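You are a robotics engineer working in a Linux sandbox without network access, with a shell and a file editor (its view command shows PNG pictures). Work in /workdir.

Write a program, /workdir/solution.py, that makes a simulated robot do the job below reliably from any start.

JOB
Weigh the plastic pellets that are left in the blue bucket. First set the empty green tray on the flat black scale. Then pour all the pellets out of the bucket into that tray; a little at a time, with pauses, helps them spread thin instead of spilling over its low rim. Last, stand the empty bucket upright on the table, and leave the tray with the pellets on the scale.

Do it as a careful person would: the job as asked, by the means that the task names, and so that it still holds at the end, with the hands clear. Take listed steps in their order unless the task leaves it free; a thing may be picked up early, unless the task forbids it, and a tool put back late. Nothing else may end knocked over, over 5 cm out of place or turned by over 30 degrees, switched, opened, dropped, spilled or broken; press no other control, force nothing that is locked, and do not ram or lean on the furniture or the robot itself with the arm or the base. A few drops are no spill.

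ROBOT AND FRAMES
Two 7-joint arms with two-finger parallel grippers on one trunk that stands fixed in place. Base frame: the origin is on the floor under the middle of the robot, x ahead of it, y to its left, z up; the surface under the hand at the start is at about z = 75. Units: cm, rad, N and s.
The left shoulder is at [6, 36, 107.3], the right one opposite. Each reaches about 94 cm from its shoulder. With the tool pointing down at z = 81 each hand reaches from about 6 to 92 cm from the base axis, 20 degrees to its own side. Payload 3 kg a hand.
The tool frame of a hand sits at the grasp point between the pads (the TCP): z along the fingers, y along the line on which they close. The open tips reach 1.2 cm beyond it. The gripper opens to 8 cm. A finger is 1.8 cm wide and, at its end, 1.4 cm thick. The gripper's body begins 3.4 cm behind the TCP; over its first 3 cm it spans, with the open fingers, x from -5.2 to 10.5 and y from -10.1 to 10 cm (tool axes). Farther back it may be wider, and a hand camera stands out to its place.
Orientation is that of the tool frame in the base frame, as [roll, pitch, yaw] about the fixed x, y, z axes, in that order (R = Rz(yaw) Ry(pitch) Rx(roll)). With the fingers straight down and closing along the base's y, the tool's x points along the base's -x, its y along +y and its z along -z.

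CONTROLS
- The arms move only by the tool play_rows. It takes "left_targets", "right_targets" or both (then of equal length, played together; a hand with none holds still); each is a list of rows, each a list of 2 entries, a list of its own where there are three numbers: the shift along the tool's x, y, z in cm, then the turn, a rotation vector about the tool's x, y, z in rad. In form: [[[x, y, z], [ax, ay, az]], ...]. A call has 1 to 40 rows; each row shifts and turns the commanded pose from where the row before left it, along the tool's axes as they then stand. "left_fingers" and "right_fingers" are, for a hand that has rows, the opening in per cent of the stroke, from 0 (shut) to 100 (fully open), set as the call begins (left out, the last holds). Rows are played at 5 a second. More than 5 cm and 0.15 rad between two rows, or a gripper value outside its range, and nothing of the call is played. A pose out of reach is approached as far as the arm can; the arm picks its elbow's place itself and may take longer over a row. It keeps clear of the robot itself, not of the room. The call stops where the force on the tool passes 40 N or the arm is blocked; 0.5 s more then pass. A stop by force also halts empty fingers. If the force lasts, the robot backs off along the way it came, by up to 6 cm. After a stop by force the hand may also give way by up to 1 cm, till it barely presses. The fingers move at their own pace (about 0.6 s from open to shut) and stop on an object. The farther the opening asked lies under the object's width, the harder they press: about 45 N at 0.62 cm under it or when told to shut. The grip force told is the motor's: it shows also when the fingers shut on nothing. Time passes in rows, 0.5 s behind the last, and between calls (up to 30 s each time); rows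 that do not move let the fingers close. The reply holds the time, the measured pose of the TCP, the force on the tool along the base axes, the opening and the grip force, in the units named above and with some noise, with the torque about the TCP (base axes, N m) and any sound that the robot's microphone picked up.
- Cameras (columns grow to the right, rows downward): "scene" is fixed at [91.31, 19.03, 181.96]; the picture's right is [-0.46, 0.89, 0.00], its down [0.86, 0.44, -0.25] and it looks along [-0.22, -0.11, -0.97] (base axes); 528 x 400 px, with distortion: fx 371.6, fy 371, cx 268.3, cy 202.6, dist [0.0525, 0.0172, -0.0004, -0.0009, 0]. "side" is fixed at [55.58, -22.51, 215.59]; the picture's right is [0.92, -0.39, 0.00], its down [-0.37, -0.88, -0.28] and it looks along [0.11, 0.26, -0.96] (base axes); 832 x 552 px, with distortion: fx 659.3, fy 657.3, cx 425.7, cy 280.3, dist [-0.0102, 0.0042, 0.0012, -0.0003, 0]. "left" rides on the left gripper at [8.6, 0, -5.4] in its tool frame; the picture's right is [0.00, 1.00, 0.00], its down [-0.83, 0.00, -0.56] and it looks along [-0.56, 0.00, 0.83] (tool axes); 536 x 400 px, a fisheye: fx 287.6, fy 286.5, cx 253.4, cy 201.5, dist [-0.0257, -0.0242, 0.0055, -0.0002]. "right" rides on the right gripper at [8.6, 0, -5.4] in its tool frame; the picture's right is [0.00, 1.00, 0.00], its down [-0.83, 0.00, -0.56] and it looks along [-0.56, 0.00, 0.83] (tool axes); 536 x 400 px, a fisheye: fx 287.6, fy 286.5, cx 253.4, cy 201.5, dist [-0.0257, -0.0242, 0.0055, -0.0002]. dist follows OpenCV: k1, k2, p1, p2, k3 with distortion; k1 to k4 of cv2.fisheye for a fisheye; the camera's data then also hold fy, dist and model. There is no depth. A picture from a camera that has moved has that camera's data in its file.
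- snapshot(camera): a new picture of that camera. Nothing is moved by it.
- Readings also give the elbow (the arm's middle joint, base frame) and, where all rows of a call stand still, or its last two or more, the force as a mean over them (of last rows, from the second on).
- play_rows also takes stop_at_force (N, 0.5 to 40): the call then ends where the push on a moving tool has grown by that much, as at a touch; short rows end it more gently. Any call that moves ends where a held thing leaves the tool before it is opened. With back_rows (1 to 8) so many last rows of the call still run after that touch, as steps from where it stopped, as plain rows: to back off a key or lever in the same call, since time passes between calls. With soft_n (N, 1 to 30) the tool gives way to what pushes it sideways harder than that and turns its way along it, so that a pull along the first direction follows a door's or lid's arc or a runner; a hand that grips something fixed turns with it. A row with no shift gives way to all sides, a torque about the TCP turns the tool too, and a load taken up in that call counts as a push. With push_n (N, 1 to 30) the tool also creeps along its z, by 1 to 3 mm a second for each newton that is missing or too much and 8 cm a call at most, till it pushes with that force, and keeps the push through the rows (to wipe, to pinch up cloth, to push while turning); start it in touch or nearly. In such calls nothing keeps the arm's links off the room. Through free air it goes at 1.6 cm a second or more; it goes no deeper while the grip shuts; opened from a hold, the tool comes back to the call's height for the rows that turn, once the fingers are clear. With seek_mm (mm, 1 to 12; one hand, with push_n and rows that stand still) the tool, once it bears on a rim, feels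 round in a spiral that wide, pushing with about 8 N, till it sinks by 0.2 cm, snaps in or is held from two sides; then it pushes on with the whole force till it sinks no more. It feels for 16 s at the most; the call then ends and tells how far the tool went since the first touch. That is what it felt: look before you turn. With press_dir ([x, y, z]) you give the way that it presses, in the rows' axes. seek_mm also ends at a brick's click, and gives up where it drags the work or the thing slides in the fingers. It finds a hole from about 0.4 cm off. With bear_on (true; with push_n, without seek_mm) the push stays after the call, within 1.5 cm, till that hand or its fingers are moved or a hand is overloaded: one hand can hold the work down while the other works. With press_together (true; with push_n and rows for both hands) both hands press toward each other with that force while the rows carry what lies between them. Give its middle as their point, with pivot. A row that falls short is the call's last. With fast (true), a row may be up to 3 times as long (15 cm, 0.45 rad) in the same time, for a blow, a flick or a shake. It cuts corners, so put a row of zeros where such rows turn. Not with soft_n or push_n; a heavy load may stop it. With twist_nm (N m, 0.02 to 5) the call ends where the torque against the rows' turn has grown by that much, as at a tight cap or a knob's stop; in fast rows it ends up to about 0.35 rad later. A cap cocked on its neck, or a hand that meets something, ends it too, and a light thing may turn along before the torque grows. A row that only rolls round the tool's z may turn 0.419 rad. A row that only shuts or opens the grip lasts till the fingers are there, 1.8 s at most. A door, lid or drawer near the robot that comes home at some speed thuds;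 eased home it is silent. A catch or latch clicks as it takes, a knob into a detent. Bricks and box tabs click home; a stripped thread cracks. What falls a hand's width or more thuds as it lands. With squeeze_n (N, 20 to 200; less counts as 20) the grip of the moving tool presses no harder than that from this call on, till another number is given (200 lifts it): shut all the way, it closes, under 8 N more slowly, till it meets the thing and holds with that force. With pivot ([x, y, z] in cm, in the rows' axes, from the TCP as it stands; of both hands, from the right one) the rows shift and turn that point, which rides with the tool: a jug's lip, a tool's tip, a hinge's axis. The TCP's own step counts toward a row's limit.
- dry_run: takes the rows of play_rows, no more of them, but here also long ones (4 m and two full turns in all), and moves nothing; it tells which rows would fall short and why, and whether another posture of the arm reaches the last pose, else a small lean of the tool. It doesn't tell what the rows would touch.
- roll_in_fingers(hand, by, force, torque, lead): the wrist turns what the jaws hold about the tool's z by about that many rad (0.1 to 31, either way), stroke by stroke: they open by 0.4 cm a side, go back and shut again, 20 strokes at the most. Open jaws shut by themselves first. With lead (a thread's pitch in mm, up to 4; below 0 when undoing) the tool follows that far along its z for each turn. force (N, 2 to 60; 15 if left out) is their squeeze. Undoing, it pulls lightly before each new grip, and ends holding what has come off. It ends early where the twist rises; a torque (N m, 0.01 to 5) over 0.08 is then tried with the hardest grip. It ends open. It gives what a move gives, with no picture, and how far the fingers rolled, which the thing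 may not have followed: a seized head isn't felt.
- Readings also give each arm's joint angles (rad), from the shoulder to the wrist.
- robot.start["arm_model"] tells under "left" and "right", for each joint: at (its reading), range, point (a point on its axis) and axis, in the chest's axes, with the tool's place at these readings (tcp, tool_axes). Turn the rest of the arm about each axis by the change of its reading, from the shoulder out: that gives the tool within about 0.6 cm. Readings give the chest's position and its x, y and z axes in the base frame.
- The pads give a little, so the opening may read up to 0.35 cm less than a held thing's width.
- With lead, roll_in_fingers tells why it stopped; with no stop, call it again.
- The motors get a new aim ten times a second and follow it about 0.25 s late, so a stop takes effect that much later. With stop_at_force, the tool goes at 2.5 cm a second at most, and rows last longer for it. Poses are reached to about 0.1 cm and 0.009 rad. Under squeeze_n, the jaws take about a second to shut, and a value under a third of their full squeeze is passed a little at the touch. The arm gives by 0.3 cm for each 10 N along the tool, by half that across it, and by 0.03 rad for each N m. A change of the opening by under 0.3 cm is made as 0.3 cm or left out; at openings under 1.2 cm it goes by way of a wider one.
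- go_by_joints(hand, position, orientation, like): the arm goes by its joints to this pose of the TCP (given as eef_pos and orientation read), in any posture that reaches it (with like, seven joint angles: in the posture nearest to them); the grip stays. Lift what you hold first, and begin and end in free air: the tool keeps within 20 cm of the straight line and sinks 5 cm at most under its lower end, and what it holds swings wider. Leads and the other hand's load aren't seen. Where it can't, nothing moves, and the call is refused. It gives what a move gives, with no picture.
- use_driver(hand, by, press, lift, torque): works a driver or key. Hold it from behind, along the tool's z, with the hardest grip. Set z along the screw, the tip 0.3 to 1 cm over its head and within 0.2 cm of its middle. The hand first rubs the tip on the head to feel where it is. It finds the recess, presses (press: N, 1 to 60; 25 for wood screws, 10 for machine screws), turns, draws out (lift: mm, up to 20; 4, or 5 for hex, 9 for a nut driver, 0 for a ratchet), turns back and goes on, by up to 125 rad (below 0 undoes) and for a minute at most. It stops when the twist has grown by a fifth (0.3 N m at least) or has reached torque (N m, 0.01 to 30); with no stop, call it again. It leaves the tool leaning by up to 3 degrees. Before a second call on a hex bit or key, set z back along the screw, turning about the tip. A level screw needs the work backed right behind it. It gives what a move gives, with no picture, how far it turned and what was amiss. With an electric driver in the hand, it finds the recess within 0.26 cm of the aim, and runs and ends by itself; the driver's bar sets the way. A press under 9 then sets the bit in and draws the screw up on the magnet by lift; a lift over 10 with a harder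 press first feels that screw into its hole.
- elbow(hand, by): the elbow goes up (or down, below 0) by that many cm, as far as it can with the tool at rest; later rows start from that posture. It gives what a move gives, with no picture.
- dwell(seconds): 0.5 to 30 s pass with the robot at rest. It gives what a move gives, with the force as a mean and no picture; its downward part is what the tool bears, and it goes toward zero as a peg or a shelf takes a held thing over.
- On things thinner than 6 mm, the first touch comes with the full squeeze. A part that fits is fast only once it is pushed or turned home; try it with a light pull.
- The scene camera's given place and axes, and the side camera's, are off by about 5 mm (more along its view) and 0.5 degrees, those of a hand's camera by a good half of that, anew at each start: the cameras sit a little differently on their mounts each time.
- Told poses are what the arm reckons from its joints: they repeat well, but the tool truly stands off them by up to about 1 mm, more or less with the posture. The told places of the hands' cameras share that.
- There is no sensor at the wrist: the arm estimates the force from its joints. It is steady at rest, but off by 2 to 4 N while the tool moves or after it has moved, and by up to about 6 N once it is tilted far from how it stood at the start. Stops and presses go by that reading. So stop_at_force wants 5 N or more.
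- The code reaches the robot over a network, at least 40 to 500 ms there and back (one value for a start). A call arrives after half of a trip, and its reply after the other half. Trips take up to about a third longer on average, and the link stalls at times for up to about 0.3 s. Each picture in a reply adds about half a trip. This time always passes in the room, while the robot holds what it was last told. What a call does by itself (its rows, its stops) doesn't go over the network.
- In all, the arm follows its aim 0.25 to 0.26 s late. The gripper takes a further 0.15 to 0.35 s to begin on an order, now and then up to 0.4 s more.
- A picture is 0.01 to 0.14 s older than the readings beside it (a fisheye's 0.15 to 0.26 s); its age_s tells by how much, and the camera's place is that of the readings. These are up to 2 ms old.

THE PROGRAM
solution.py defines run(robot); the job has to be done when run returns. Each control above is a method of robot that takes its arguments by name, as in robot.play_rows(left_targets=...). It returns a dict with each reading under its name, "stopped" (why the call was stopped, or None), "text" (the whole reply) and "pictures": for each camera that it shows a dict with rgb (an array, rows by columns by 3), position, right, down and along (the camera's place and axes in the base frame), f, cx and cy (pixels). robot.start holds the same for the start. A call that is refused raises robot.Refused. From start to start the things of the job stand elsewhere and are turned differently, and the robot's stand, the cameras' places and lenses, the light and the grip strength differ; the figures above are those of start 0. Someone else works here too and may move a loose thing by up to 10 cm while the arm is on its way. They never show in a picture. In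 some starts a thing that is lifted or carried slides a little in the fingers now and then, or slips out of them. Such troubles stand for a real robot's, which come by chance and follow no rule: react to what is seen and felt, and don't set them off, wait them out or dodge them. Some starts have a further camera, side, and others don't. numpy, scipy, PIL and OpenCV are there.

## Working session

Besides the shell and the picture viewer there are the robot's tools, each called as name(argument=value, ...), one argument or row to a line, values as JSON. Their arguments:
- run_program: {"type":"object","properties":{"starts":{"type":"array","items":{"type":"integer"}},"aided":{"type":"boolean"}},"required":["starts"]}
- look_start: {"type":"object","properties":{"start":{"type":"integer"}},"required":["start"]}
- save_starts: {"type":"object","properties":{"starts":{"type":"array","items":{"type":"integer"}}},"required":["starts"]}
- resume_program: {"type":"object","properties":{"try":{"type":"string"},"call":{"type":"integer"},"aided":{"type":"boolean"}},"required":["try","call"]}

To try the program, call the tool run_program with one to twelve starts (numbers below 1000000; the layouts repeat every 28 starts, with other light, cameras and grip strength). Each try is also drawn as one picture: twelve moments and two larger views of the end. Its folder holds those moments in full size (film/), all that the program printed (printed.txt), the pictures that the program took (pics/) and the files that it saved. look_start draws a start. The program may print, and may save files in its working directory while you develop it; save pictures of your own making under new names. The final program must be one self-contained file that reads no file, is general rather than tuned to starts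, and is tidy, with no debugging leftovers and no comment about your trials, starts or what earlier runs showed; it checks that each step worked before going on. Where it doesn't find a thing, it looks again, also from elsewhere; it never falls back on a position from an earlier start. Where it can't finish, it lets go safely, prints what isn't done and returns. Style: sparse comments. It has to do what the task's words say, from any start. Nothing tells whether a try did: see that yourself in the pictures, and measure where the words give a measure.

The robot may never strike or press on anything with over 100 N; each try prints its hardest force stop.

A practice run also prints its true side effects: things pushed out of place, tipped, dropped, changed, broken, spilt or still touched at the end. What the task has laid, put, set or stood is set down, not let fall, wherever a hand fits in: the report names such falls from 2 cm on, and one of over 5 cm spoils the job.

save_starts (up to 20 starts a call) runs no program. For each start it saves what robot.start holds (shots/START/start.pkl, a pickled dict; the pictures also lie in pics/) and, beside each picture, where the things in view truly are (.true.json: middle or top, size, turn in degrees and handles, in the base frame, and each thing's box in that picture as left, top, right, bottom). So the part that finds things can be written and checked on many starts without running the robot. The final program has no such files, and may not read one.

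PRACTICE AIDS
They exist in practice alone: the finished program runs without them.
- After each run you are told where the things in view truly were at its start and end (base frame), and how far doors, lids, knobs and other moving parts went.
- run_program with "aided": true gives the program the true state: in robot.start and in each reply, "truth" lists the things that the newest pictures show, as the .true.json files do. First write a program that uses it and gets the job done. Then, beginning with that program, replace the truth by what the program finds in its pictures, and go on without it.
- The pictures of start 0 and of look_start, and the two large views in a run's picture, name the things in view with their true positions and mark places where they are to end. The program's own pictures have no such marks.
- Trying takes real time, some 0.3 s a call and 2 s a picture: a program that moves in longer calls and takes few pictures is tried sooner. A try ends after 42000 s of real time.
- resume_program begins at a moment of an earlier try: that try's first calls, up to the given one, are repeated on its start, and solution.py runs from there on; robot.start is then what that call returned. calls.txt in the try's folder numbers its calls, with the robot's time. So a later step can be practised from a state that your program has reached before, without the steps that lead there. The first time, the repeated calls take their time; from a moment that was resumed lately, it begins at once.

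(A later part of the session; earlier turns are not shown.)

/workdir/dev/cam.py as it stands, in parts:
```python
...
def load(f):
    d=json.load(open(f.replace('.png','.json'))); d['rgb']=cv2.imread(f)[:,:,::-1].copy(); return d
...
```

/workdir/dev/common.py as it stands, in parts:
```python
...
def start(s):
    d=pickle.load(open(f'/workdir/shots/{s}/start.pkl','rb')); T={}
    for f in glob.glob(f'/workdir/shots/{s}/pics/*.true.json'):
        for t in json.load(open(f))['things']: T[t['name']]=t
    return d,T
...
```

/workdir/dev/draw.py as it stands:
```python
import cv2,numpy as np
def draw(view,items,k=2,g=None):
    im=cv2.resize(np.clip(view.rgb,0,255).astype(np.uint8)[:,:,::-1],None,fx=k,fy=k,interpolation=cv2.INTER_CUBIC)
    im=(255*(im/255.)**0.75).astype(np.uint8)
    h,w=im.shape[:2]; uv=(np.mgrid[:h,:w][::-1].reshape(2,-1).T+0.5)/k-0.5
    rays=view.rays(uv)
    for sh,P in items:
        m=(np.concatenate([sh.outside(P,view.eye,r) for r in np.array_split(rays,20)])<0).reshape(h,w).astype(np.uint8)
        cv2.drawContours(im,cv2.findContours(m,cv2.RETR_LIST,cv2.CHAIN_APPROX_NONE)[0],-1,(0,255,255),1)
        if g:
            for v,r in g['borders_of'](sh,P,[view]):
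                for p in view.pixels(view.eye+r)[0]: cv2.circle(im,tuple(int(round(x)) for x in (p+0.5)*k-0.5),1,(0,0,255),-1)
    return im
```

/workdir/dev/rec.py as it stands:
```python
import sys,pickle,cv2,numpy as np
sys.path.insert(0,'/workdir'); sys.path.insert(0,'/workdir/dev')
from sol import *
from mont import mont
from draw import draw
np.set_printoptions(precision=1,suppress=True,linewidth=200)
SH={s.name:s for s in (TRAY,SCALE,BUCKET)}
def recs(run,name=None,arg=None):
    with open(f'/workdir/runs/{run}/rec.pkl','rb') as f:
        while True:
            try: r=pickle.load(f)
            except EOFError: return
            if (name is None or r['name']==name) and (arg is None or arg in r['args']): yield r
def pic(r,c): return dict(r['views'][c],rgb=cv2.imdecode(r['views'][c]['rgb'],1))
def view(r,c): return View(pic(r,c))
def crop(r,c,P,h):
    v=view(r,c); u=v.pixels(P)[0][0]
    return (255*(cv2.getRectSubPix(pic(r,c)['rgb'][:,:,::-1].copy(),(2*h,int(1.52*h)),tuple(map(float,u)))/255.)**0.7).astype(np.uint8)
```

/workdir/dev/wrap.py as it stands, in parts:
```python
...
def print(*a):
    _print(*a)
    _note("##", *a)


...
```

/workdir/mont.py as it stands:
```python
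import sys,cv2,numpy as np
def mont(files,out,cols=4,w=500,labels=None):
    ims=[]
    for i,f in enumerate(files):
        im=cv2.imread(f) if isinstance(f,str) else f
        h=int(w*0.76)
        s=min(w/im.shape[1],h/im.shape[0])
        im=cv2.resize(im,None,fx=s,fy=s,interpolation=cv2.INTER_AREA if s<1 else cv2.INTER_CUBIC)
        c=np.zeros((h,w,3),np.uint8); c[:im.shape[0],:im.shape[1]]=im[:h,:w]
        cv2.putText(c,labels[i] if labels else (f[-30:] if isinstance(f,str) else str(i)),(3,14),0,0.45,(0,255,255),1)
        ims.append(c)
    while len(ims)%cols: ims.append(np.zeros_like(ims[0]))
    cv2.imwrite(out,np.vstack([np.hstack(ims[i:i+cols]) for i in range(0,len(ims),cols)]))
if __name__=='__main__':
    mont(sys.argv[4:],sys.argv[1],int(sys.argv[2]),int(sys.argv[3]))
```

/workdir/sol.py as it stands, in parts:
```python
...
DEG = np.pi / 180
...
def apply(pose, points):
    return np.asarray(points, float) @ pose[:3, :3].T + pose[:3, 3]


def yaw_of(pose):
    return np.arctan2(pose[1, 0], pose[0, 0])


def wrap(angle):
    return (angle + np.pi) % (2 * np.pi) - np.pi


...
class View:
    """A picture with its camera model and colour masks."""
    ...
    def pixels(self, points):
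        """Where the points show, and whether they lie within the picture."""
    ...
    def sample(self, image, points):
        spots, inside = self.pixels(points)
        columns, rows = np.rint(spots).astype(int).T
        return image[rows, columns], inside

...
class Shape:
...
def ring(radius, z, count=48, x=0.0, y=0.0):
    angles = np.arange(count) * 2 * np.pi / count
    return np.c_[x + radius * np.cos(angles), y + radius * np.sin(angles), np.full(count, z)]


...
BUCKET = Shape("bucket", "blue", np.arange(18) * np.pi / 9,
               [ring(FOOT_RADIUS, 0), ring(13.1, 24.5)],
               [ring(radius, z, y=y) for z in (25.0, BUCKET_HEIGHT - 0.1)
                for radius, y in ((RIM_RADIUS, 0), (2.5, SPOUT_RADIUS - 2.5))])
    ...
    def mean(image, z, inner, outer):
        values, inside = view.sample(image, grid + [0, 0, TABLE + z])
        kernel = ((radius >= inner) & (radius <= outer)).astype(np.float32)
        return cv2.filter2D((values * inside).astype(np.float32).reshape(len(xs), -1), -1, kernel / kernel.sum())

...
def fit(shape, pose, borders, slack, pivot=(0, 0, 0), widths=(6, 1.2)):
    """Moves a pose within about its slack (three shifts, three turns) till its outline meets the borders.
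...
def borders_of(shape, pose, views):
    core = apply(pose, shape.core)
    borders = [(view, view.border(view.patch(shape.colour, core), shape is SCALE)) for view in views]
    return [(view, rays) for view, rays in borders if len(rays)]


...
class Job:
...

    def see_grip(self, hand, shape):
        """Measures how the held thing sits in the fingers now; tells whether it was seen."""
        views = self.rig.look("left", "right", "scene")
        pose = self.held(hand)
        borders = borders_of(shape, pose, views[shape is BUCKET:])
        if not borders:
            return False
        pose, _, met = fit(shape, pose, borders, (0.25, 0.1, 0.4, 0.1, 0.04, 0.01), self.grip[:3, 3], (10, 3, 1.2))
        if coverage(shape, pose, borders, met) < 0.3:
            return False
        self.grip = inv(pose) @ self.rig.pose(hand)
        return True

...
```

View /workdir/v/a.png

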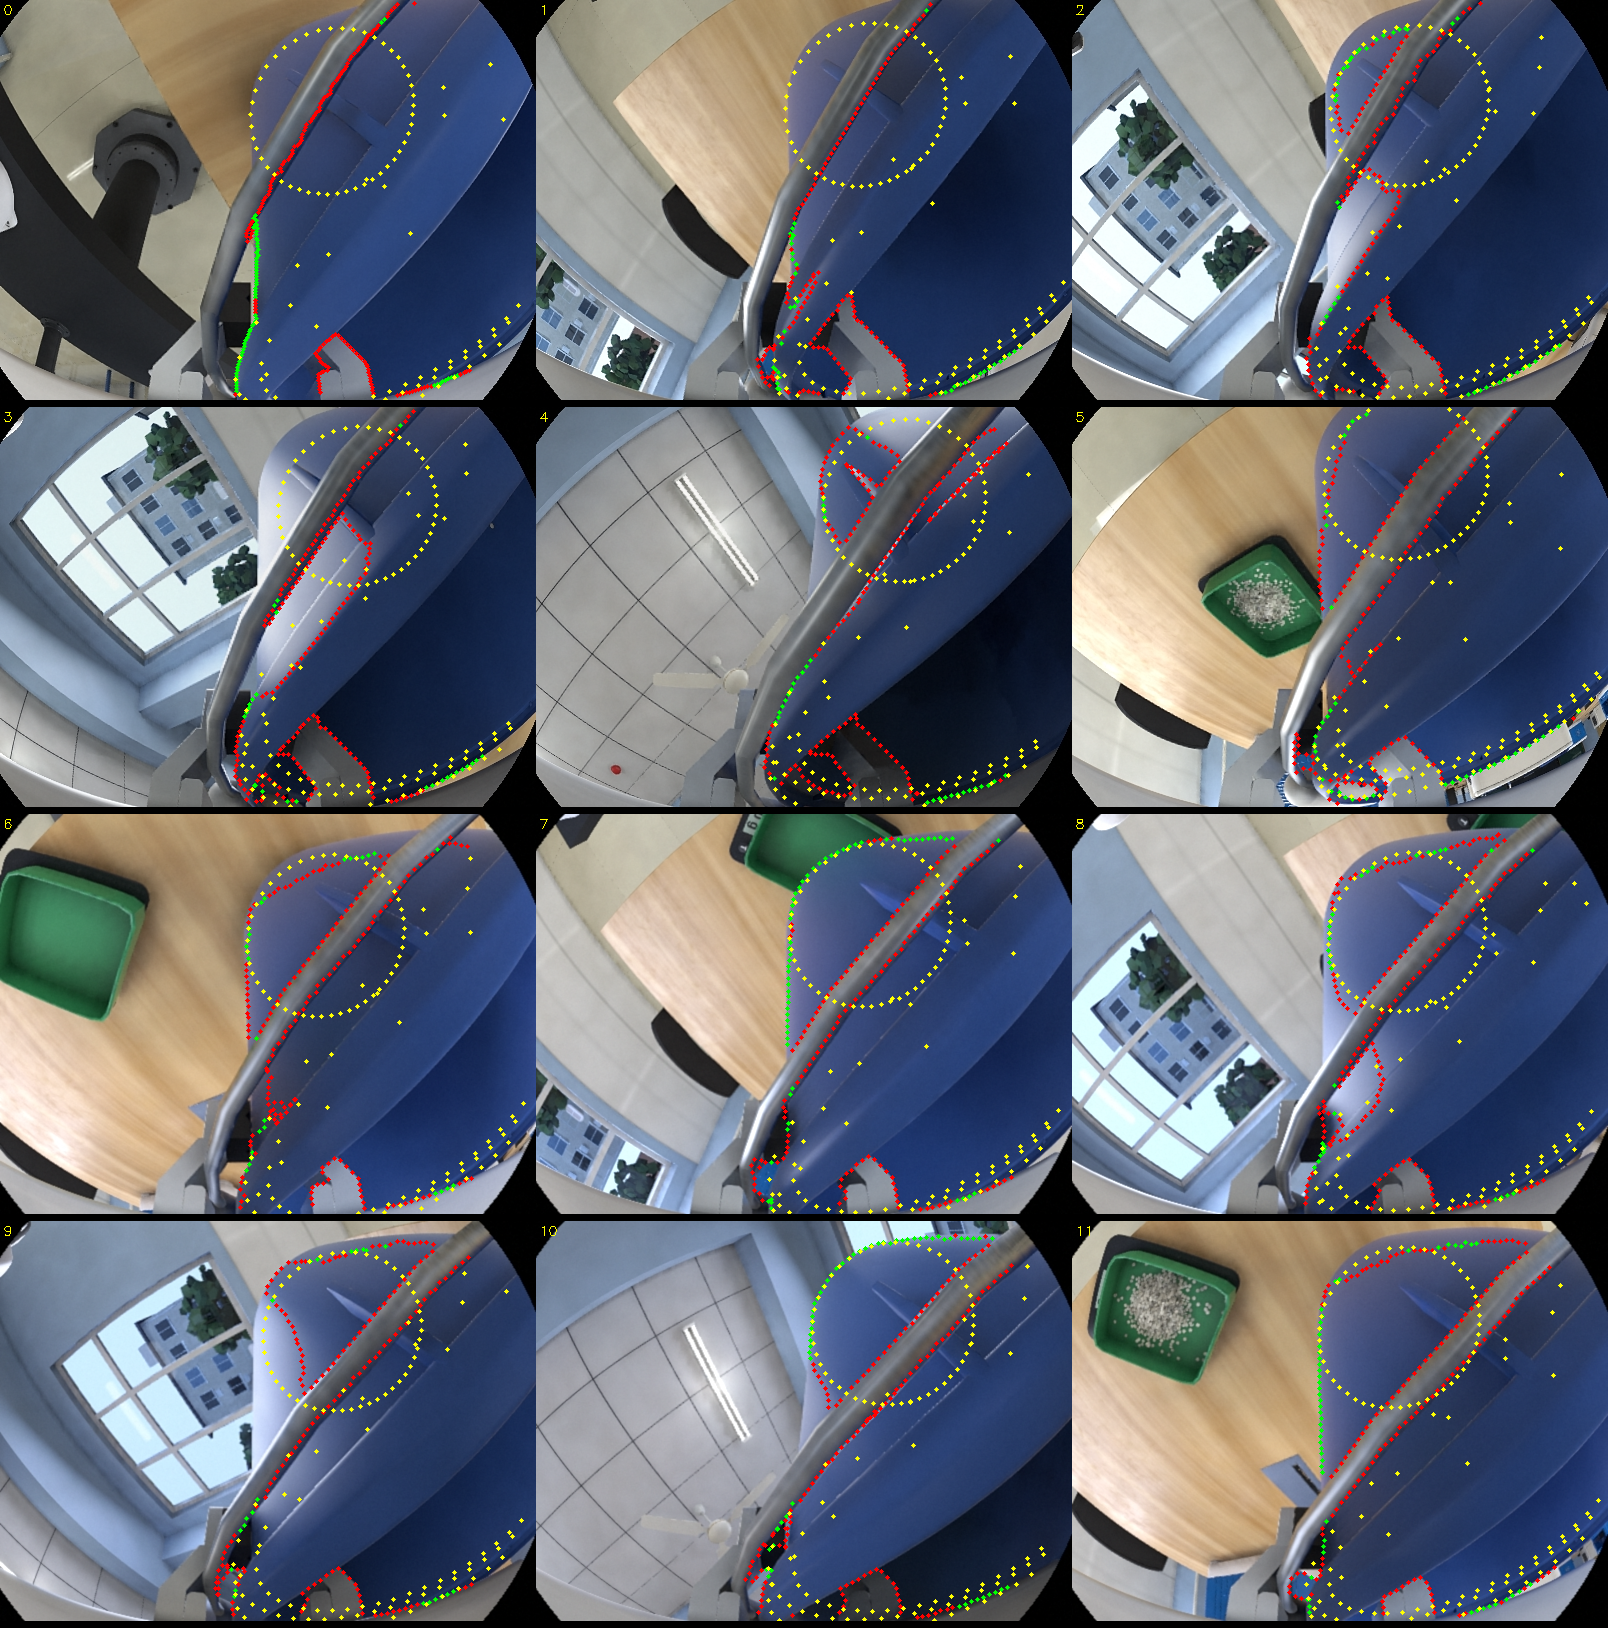

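```bash
cd /workdir && cat > dev/g2.py <<'E'
import sys; sys.path.insert(0,'/workdir/dev')
from rec import *
ims=[]
run=sys.argv[1]; ns=list(map(int,sys.argv[2:]))
for r in recs(run,'see_grip'):
    if r['n'] not in ns: continue
    S=SH[r['args'][1]]; hand=r['args'][0]
    C=('right','scene'); V=[view(r,c) for c in C]
    pose=r['hands'][hand]@inv(r['grip'])
    B=borders_of(S,pose,V)
    pose,_,met=fit(S,pose,B,(0.25,0.1,0.4,0.1,0.04,0.01),r['grip'][:3,3],(10,3,1.2))
    for (v,rays),M in zip(B,met):
        im=pic(r,C[V.index(v)])['rgb'][:,:,::-1].copy()
        for u,m in zip(v.pixels(v.eye+rays*10)[0],M): cv2.circle(im,tuple(np.rint(u).astype(int)),1,(0,255,0) if m else (0,0,255),-1)
        u,ins=v.pixels(apply(pose,S.corners))
        for p in u[ins]: im[tuple(np.rint(p).astype(int)[::-1])]=(0,255,255)
        ims.append(im)
mont(ims,'/workdir/v/a.png',4,480)
E
python3 dev/g2.py 012_start6 63 68 88 133 180 185
```

```text
(no output)
```

View /workdir/v/a.png

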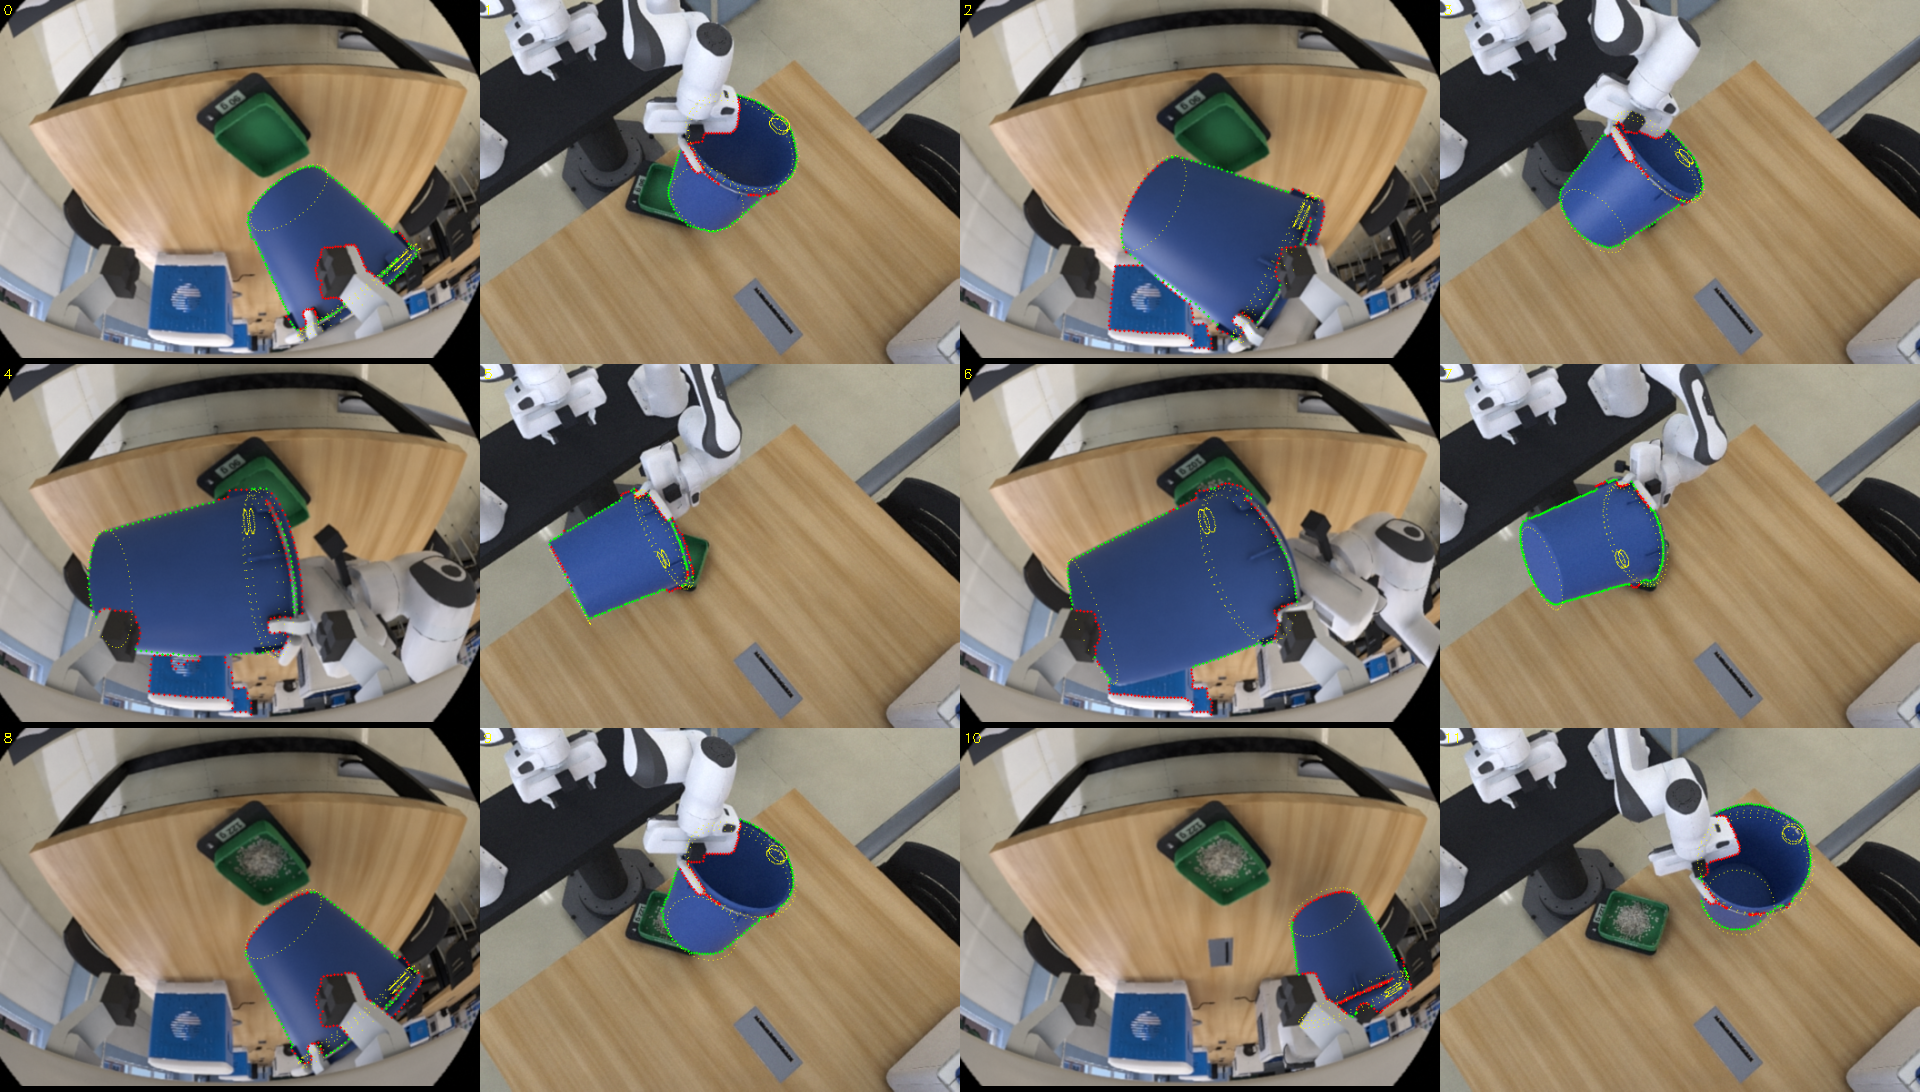

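```bash
cd /workdir && cat > dev/g3.py <<'E'
import sys; sys.path.insert(0,'/workdir/dev')
from rec import *
np.set_printoptions(precision=2)
SL=(0.25,0.1,0.4,0.1,0.04,0.01)
def va(p,B,g): return fit(BUCKET,p,B,SL,g,(10,3,1.2))
def vb(p,B,g): return min((fit(BUCKET,p,B,SL,g,w) for w in((10,3,1.2),(2.5,1.2))),key=lambda r:r[1])
def vc(p,B,g): return min((fit(BUCKET,p,B,(0.1,0.05,0.25,0.06,0.04,0.005),g,w) for w in((10,3,1.2),(1.2,))),key=lambda r:r[1])
def vd(p,B,g): return fit(BUCKET,p,B,(0.1,0.05,0.25,0.06,0.04,0.005),g,(3,1.2))
VAR=[va,vb,vc,vd]
for run in sys.argv[1:]:
    R=list(recs(run,'see_grip','bucket')); E=[[] for _ in VAR]; last=-99
    for i,r in enumerate(R):
        if r['n']-last>15: g=[r['grip']]*len(VAR)
        last=r['n']; t=r['truth']['bucket']
        if 100<t['tilt']<118 and i%3: continue
        V=[view(r,c) for c in('right','scene')]
        for k,f in enumerate(VAR):
            pose=r['hands']['left']@inv(g[k]); B=borders_of(BUCKET,pose,V)
            pose=f(pose,B,g[k][:3,3])[0]; g[k]=inv(pose)@r['hands']['left']
            E[k].append([*(apply(pose,[0,0,13.22])-t['centre']),np.arccos(pose[2,2])/DEG-t['tilt']])
    print(run,len(E[0]))
    for k in range(len(VAR)): e=np.abs(E[k]); print('  ',k,np.sqrt((e**2).mean(0)),e.max(0),flush=True)
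E
(python3 dev/g3.py 012_start3 011_start2 011_start5 > /tmp/o1 & python3 dev/g3.py 012_start6 011_start4 011_start8 011_start22 > /tmp/o2; wait; cat /tmp/o1 /tmp/o2)
```

```text
012_start3 38
   0 [0.21 0.21 0.22 0.99] [0.56 0.76 0.57 4.3 ]
   1 [0.21 0.17 0.23 1.  ] [0.56 0.57 0.57 4.3 ]
   2 [0.25 0.16 0.27 0.99] [0.72 0.66 0.71 4.2 ]
   3 [0.25 0.16 0.27 1.03] [0.72 0.69 0.71 4.32]
011_start2 21
   0 [0.42 0.59 0.33 1.41] [0.88 0.85 0.86 3.89]
   1 [0.43 0.53 0.24 1.48] [1.07 0.84 0.44 3.81]
   2 [0.32 0.45 0.22 1.26] [0.97 0.81 0.42 3.65]
   3 [0.4  0.47 0.22 1.36] [1.17 0.79 0.51 3.73]
011_start5 18
   0 [0.18 0.26 0.34 0.75] [0.3  0.68 1.05 1.98]
   1 [0.18 0.26 0.31 0.75] [0.27 0.67 0.9  1.97]
   2 [0.1  0.23 0.23 0.66] [0.21 0.52 0.65 1.61]
   3 [0.1  0.23 0.23 0.67] [0.2  0.52 0.63 1.62]
012_start6 36
   0 [0.42 0.62 0.53 0.93] [0.65 1.13 1.63 2.33]
   1 [0.36 0.57 0.34 0.88] [0.62 1.13 1.2  2.36]
   2 [0.35 0.39 0.24 0.73] [0.97 0.94 0.53 2.15]
   3 [0.36 0.41 0.35 0.77] [0.98 0.94 1.01 2.32]
011_start4 20
   0 [1.21 0.69 0.52 2.74] [1.68 1.18 1.64 9.49]
   1 [0.31 0.41 0.49 1.56] [1.27 1.15 1.22 4.98]
   2 [0.33 0.27 0.32 1.54] [1.23 0.67 0.91 5.01]
   3 [0.28 0.27 0.27 1.64] [0.85 0.55 0.64 3.61]
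011_start8 19
   0 [0.15 0.34 0.32 0.42] [0.32 1.13 0.55 0.7 ]
   1 [0.15 0.34 0.32 0.43] [0.32 1.13 0.55 0.7 ]
   2 [0.16 0.25 0.19 0.44] [0.37 0.91 0.4  0.89]
   3 [0.14 0.15 0.21 0.4 ] [0.32 0.32 0.39 0.85]
011_start22 21
   0 [0.58 0.37 0.31 1.23] [1.   1.08 0.73 3.02]
   1 [0.57 0.31 0.27 0.97] [1.   1.08 0.69 2.51]
   2 [0.42 0.3  0.26 0.87] [0.73 1.07 0.83 2.56]
   3 [0.42 0.31 0.26 0.88] [0.74 1.09 0.84 2.61]
```

```bash
cd /workdir && cat > /tmp/a.py <<'E'
import sys; sys.path.insert(0,'/workdir/dev')
from rec import *
ims=[]
for run in ('012_start3','012_start6'):
    for r in list(recs(run,'confirm','bucket'))+list(recs(run,'still_there','bucket'))[:1]:
        ims.append(pic(r,'left')['rgb'][:,:,::-1])
for run in ('012_start3','012_start6','011_start2','011_start4','011_start5','011_start8'):
    for r in [r for r in recs(run,'bucket_empty') if 'left' in r['views']][:1]:
        ims.append(pic(r,'left')['rgb'][:,:,::-1])
mont(ims,'/workdir/v/a.png',3,536)
E
python3 /tmp/a.py; grep -hE "confirm: bucket" runs/01[012]*/notes.txt | sed -E 's/.*ERR//' | tr '\n' ';'
```

```text
 [-0.2 -0.1  0. ] 0 tilt 0 cov 0.5; [-0.2 -0.1  0. ] 0 tilt 0 cov 0.5; [-0.2 -0.1  0. ] 1 tilt 0 cov 0.5; [-0.2 -0.1  0. ] -1 tilt 0 cov 0.5; [-0.2 -0.1  0. ] -0 tilt 0 cov 0.5; [-0.2 -0.1  0. ] 0 tilt 0 cov 0.5; [-0.2 -0.1  0. ] -0 tilt 0 cov 0.5; [-0.2 -0.1  0. ] -0 tilt 0 cov 0.5; [-1.2 -0.1  0. ] -0 tilt 0 cov 0.38; [0.3 0.1 0. ] 1 tilt 0 cov 0.67; [0.1 0.2 0. ] 1 tilt 0 cov 0.5; [ 0.1 -0.1  0. ] -1 tilt 0 cov 0.58; [-0.7 -0.7  0. ] -0 tilt 0 cov 0.21; [-0.1 -0.   0. ] 0 tilt 0 cov 0.54; [-0.1  0.2  0. ] 0 tilt 0 cov 0.38; [0.2 0.2 0. ] -1 tilt 0 cov 0.54; [0.5 0.3 0. ] -1 tilt 0 cov 0.21; [ 0.1 -0.   0. ] 1 tilt 0 cov 0.67; [0.3 0.2 0. ] 1 tilt 0 cov 0.38; [-0.1 -0.1  0. ] 1 tilt 0 cov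 0.62; [-0.1  0.3  0. ] 1 tilt 0 cov 0.42; [-0.2  0.1  0. ] 1 tilt 0 cov 0.67; [-0.2  0.4  0. ] 1 tilt 0 cov 0.46; [0.  0.2 0. ] -1 tilt 0 cov 0.54; [0.7 0.2 0. ] -1 tilt 0 cov 0.25; [-0.3 -0.2  0. ] 0 tilt 0 cov 0.58; [-0.3  0.2  0. ] 0 tilt 0 cov 0.38; [0.2 0.2 0. ] -1 tilt 0 cov 0.5; [-0.2  0.4  0. ] 1 tilt 0 cov 0.54; [0.  0.1 0. ] 1 tilt 0 cov 0.62; [0.1 0.1 0. ] 2 tilt 0 cov 0.58;
```

View /workdir/v/a.png

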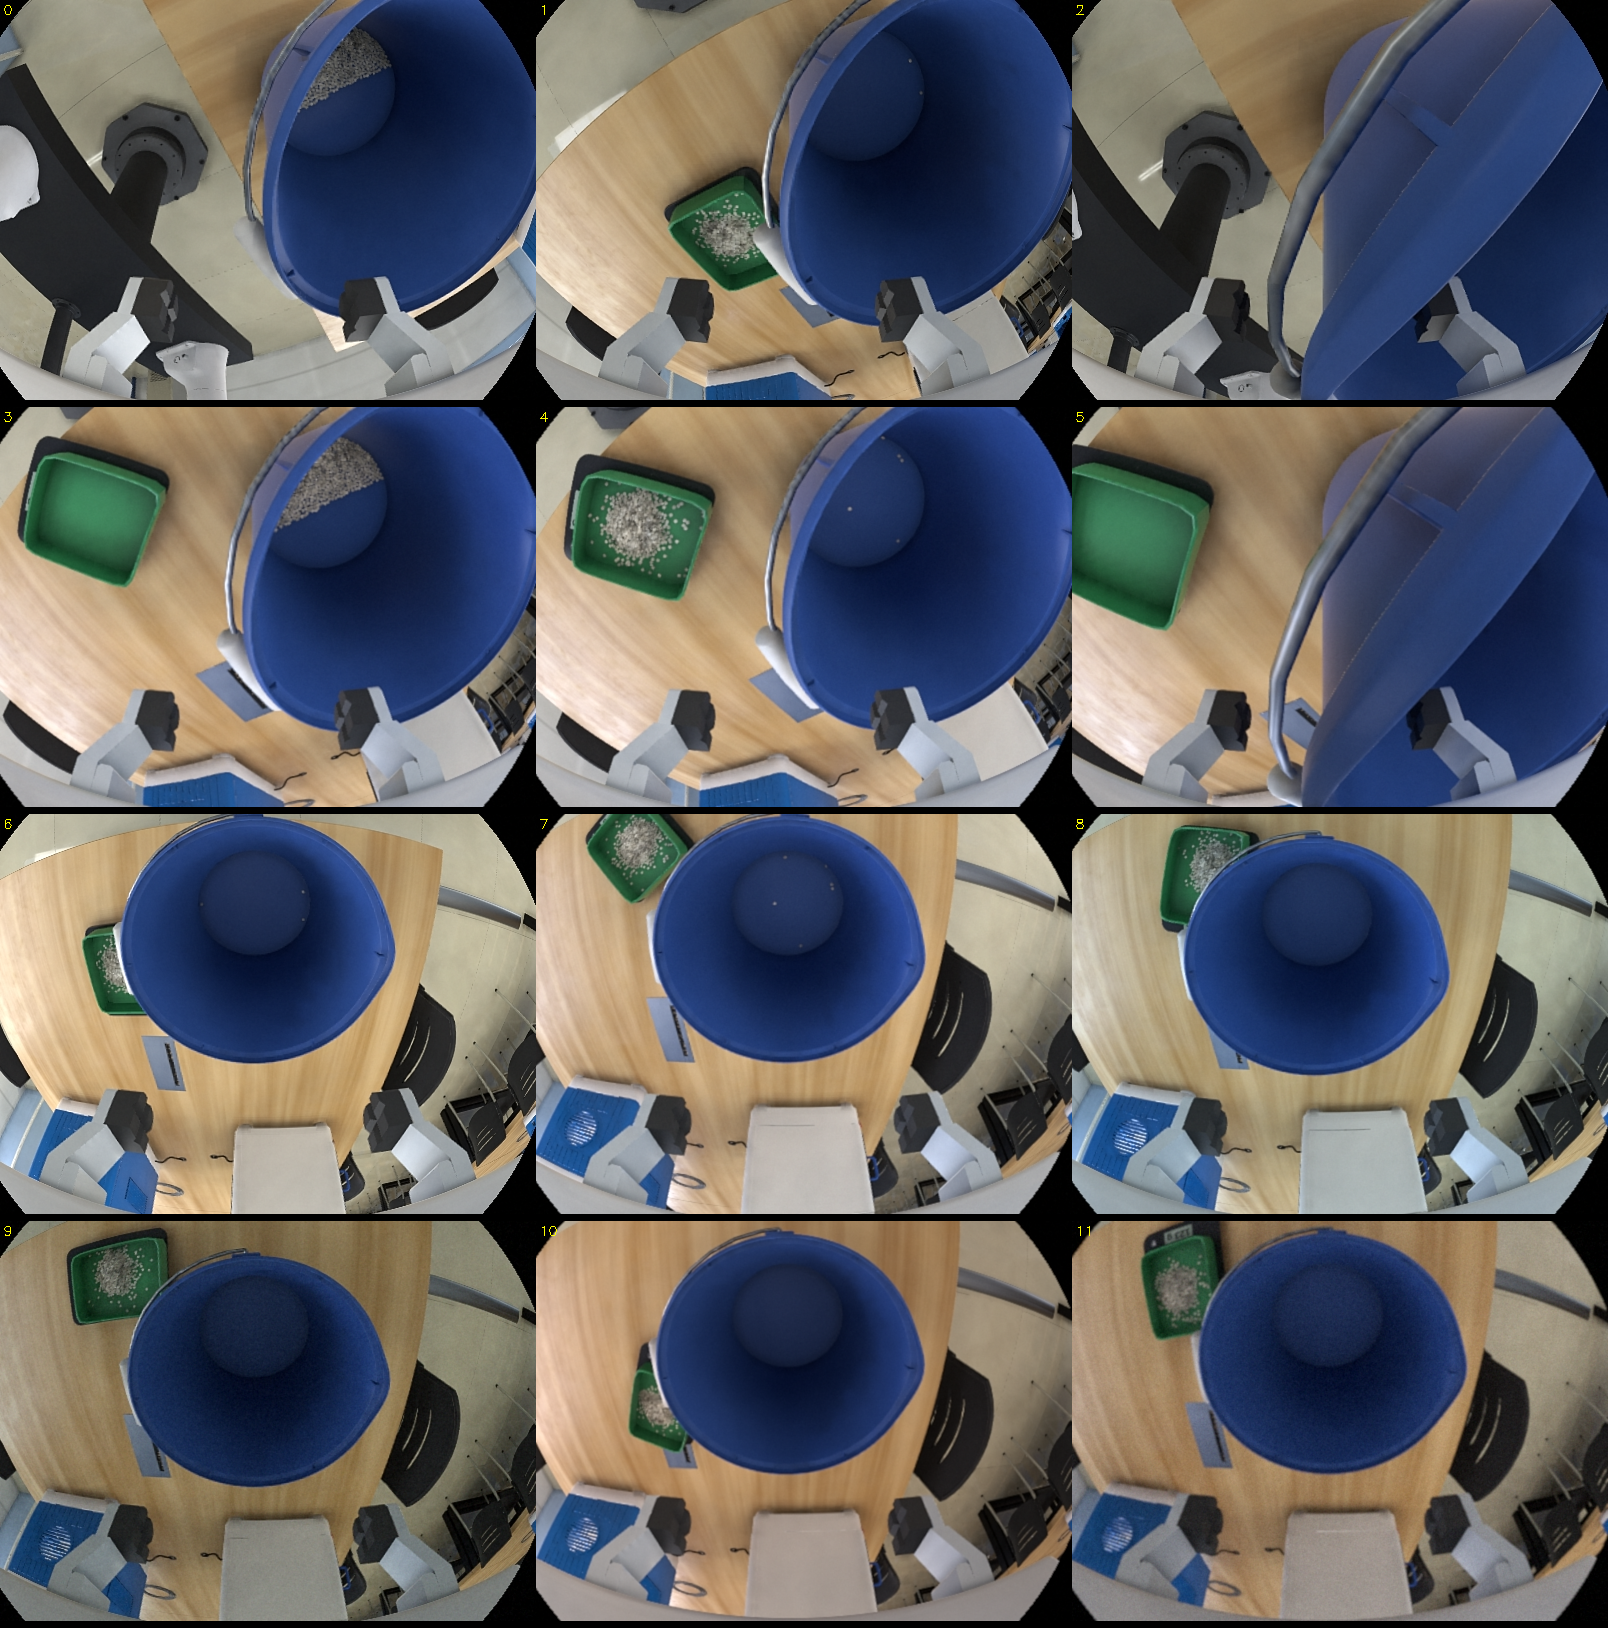

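```bash
cd /workdir && cat > /tmp/a.py <<'E'
import sys; sys.path.insert(0,'/workdir/dev')
from rec import *
np.set_printoptions(precision=2)
for run in ('012_start3','012_start6'):
    for r in recs(run):
        if 'bucket' not in r['args']: continue
        t=r['truth']['bucket']; h=r['truth']['bucket handle']
        if t['tilt']<30 and r['name']!='confirm':
            H=inv(r['hands']['left']); c=apply(H,t['centre'])
            print(run,r['n'],r['name'],t['tilt'],r['width']['left'],'centre in hand',c,round(np.arctan2(c[0],c[1])/DEG,1),'bail',apply(H,h['centre']),'yaw rel',round(wrap(yaw_of(r['hands']['left'])+np.pi-t['yaw']*DEG)/DEG,1))
print(h)
r=[r for r in recs('012_start6','bucket_empty') if 'left' in r['views']][0]; v=view(r,'left'); P=r['after']['bucket']
xs=np.arange(-6,6.1,0.25); c,_=v.sample(v.rgb,apply(P,[(x,-15.3,24) for x in xs])); print([(x,int(k[2]/k[0]*100)) for x,k in zip(xs.tolist(),c) if abs(x)>3])
E
python3 /tmp/a.py
```

```text
012_start3 47 still_there 0 6.0 centre in hand [-0.36 11.51 11.52] -1.8 bail [-6.65  1.22 -0.42] yaw rel -28.7
012_start3 54 see_grip 1 0.56 centre in hand [-0.08 11.55 11.59] -0.4 bail [-6.61  1.6  -1.31] yaw rel -29.7
012_start3 63 see_grip 27 0.56 centre in hand [ 0.37 11.52 12.58] 1.9 bail [-6.57  1.69 -0.91] yaw rel -25.3
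012_start3 185 see_grip 4 0.6 centre in hand [ 2.43 11.05 12.87] 12.4 bail [-6.62  1.82  0.35] yaw rel -30.8
012_start3 190 see_grip 2 0.62 centre in hand [ 2.45 10.88 12.99] 12.7 bail [-6.57  1.82  0.36] yaw rel -31.6
012_start3 206 still_there 0 6.0 centre in hand [-0.38 11.35 11.54] -1.9 bail [-6.36  0.9  -0.47] yaw rel -26.7
012_start3 213 see_grip 3 0.56 centre in hand [-0.72 11.11 13.49] -3.7 bail [-6.32  1.38 -0.9 ] yaw rel -24.7
012_start3 222 see_grip 26 0.54 centre in hand [-0.47 11.3  13.34] -2.4 bail [-6.31  1.32 -0.89] yaw rel -23.1
012_start3 339 see_grip 29 0.4 centre in hand [ 2.91 11.48 12.48] 14.2 bail [-5.98  0.76  0.49] yaw rel -11.3
012_start3 344 see_grip 4 0.42 centre in hand [ 3.4  11.14 12.63] 17.0 bail [-5.87  0.71  0.86] yaw rel -21.6
012_start3 349 see_grip 1 0.44 centre in hand [ 3.51 10.97 12.76] 17.8 bail [-5.84  0.7   0.85] yaw rel -23.3
012_start6 47 still_there 0 6.0 centre in hand [-0.02 11.55 11.56] -0.1 bail [-6.    1.08 -0.44] yaw rel -26.9
012_start6 54 see_grip 2 0.47 centre in hand [-1.13 11.2  11.78] -5.7 bail [-6.05  0.75 -1.38] yaw rel -21.9
012_start6 63 see_grip 26 0.39 centre in hand [-1.03 11.52 11.65] -5.1 bail [-6.    0.61 -1.46] yaw rel -18.2
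012_start6 180 see_grip 29 0.4 centre in hand [-0.15 11.57 11.65] -0.7 bail [-5.96  0.6  -1.11] yaw rel -16.1
012_start6 185 see_grip 2 0.42 centre in hand [-0.28 11.32 11.96] -1.4 bail [-6.03  0.64 -1.03] yaw rel -20.1
012_start6 190 see_grip 1 0.43 centre in hand [-0.2  11.15 11.99] -1.0 bail [-5.96  0.64 -0.92] yaw rel -21.1
012_start6 206 still_there 0 6.0 centre in hand [ 0.11 11.66 11.55] 0.5 bail [-5.88  1.14 -0.42] yaw rel -26.2
012_start6 213 see_grip 2 0.42 centre in hand [-1.33 11.23 11.74] -6.7 bail [-5.92  0.6  -1.52] yaw rel -20.2
012_start6 222 see_grip 26 0.41 centre in hand [-1.25 11.46 11.56] -6.2 bail [-5.97  0.62 -1.53] yaw rel -18.8
012_start6 344 see_grip 1 0.41 centre in hand [ 0.27 11.36 11.85] 1.3 bail [-5.98  0.6  -0.77] yaw rel -21.1
012_start6 349 see_grip 1 0.41 centre in hand [ 0.24 11.35 11.88] 1.2 bail [-6.    0.61 -0.82] yaw rel -21.3
{'name': 'bucket handle', 'centre': [66.7, 15.8, 103.5], 'handles': [[66.6, 14.5, 103.5]], 'moves': 'turns', 'axis': [1.0, -0.09, -0.01], 'pivot': [67.9, 29.1, 103.3], 'now': 87.9, 'shut_open': [93.0, -93.0]}
[(-6.0, 65), (-5.75, 65), (-5.5, 66), (-5.25, 66), (-5.0, 67), (-4.75, 76), (-4.5, 89), (-4.25, 96), (-4.0, 97), (-3.75, 102), (-3.5, 101), (-3.25, 100), (3.25, 113), (3.5, 108), (3.75, 102), (4.0, 103), (4.25, 85), (4.5, 68), (4.75, 66), (5.0, 64), (5.25, 64), (5.5, 64), (5.75, 65), (6.0, 75)]
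```

```bash
cd /workdir && cat > /tmp/a.py <<'E'
import sys,glob; sys.path.insert(0,'/workdir/dev')
from rec import *
from scipy.ndimage import maximum_filter
np.set_printoptions(precision=2)
for run in sorted(glob.glob('runs/*/rec.pkl')):
    run=run.split('/')[1]
    for r in recs(run,'bucket_empty'):
        if 'left' not in r['views']: continue
        v=view(r,'left'); P=r['after']['bucket']; red=v.rgb[...,0]
        zone=cv2.fillConvexPoly(np.zeros(red.shape,np.uint8),cv2.convexHull(np.rint(v.pixels(apply(P,ring(11.5,0.5)))[0]).astype(np.int32)),1)>0
        s=cv2.GaussianBlur(v.rgb[...,:2].mean(2),(0,0),0.7)
        d=s-cv2.medianBlur(np.rint(s).astype(np.uint8),11)
        pk=np.sort(d[(d==maximum_filter(d,5))&zone])[::-1][:8]
        print(run,r['n'],'bg',round(float(np.median(s[zone]))),'sd',round(float(1.48*np.median(abs(d[zone]))),2),np.round(pk,1))
    for r in list(recs(run,'tray_in_place'))[-1:]:
        if 'right' not in r['views']: continue
        v=view(r,'right'); P=r['after']['tray']; c=v.sample(v.rgb+6,apply(P,ring(1.5,1.5)))[0]; w=(v.rgb+6)[v.wood]
        print('     pellets b/r',np.percentile(c[:,2]/c[:,0],[5,50]),'r/g',round(float(np.median(c[:,0]/c[:,1])),2),'wood',round(float(np.median(w[:,2]/w[:,0])),2))
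import pickle
o=[]
for s in range(40):
    d=pickle.load(open(f'shots/{s}/start.pkl','rb'))
    for c,p in d['pictures'].items():
        v=View(p); w=(v.rgb+6)[v.wood]; o.append(np.median(w[:,2]/w[:,0]))
print(np.percentile(o,[0,5,50,95,100]))
E
python3 /tmp/a.py
```

```text
011_start13 327 bg 49 sd 0.6 [2.5 2.2 2.  2.  1.9 1.9 1.9 1.9]
011_start13 327 bg 49 sd 0.6 [2.5 2.2 2.  2.  1.9 1.9 1.9 1.9]
     pellets b/r [0.97 0.99] r/g 0.99 wood 0.66
011_start2 236 bg 35 sd 0.6 [3.8 3.4 2.1 1.9 1.8 1.7 1.7 1.7]
011_start2 236 bg 35 sd 0.6 [3.8 3.4 2.1 1.9 1.8 1.7 1.7 1.7]
     pellets b/r [0.91 0.95] r/g 0.99 wood 0.64
011_start22 219 bg 28 sd 0.6 [2.1 2.1 1.9 1.8 1.8 1.7 1.7 1.7]
011_start22 219 bg 28 sd 0.6 [2.1 2.1 1.9 1.8 1.8 1.7 1.7 1.7]
     pellets b/r [0.94 0.95] r/g 0.99 wood 0.62
     pellets b/r [0.95 0.96] r/g 0.99 wood 0.63
011_start4 193 bg 26 sd 1.07 [4.3 3.9 3.7 3.5 3.5 3.4 3.4 3.3]
011_start4 193 bg 26 sd 1.07 [4.3 3.9 3.7 3.5 3.5 3.4 3.4 3.3]
     pellets b/r [0.88 0.91] r/g 1.02 wood 0.62
011_start5 193 bg 31 sd 0.51 [2.3 2.  1.8 1.7 1.6 1.6 1.6 1.5]
011_start5 193 bg 31 sd 0.51 [2.3 2.  1.8 1.7 1.6 1.6 1.6 1.5]
     pellets b/r [0.89 0.92] r/g 1.02 wood 0.63
011_start6 358 bg 41 sd 0.61 [2.2 2.2 2.1 2.1 2.1 2.  1.9 1.9]
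011_start6 358 bg 41 sd 0.61 [2.2 2.2 2.1 2.1 2.1 2.  1.9 1.9]
     pellets b/r [0.86 0.89] r/g 1.04 wood 0.61
011_start8 212 bg 31 sd 1.14 [4.7 4.4 4.3 3.9 3.9 3.8 3.7 3.7]
011_start8 212 bg 31 sd 1.14 [4.7 4.4 4.3 3.9 3.9 3.8 3.7 3.7]
     pellets b/r [0.89 0.91] r/g 1.02 wood 0.62
012_start3 197 bg 35 sd 0.55 [34.4 24.3 16.3  3.5  2.6  2.5  2.   2. ]
012_start3 356 bg 36 sd 0.57 [2.6 1.9 1.8 1.8 1.7 1.7 1.7 1.7]
012_start3 356 bg 36 sd 0.57 [2.6 1.9 1.8 1.8 1.7 1.7 1.7 1.7]
     pellets b/r [0.93 0.95] r/g 1.0 wood 0.64
012_start6 197 bg 38 sd 0.59 [50.1 30.4 26.9 26.  18.7 13.8  2.3  2.2]
012_start6 356 bg 36 sd 0.57 [2.7 2.2 2.2 1.9 1.9 1.9 1.8 1.8]
012_start6 356 bg 36 sd 0.57 [2.7 2.2 2.2 1.9 1.9 1.9 1.8 1.8]
     pellets b/r [0.86 0.88] r/g 1.04 wood 0.61
[0.56 0.57 0.62 0.67 0.73]
```

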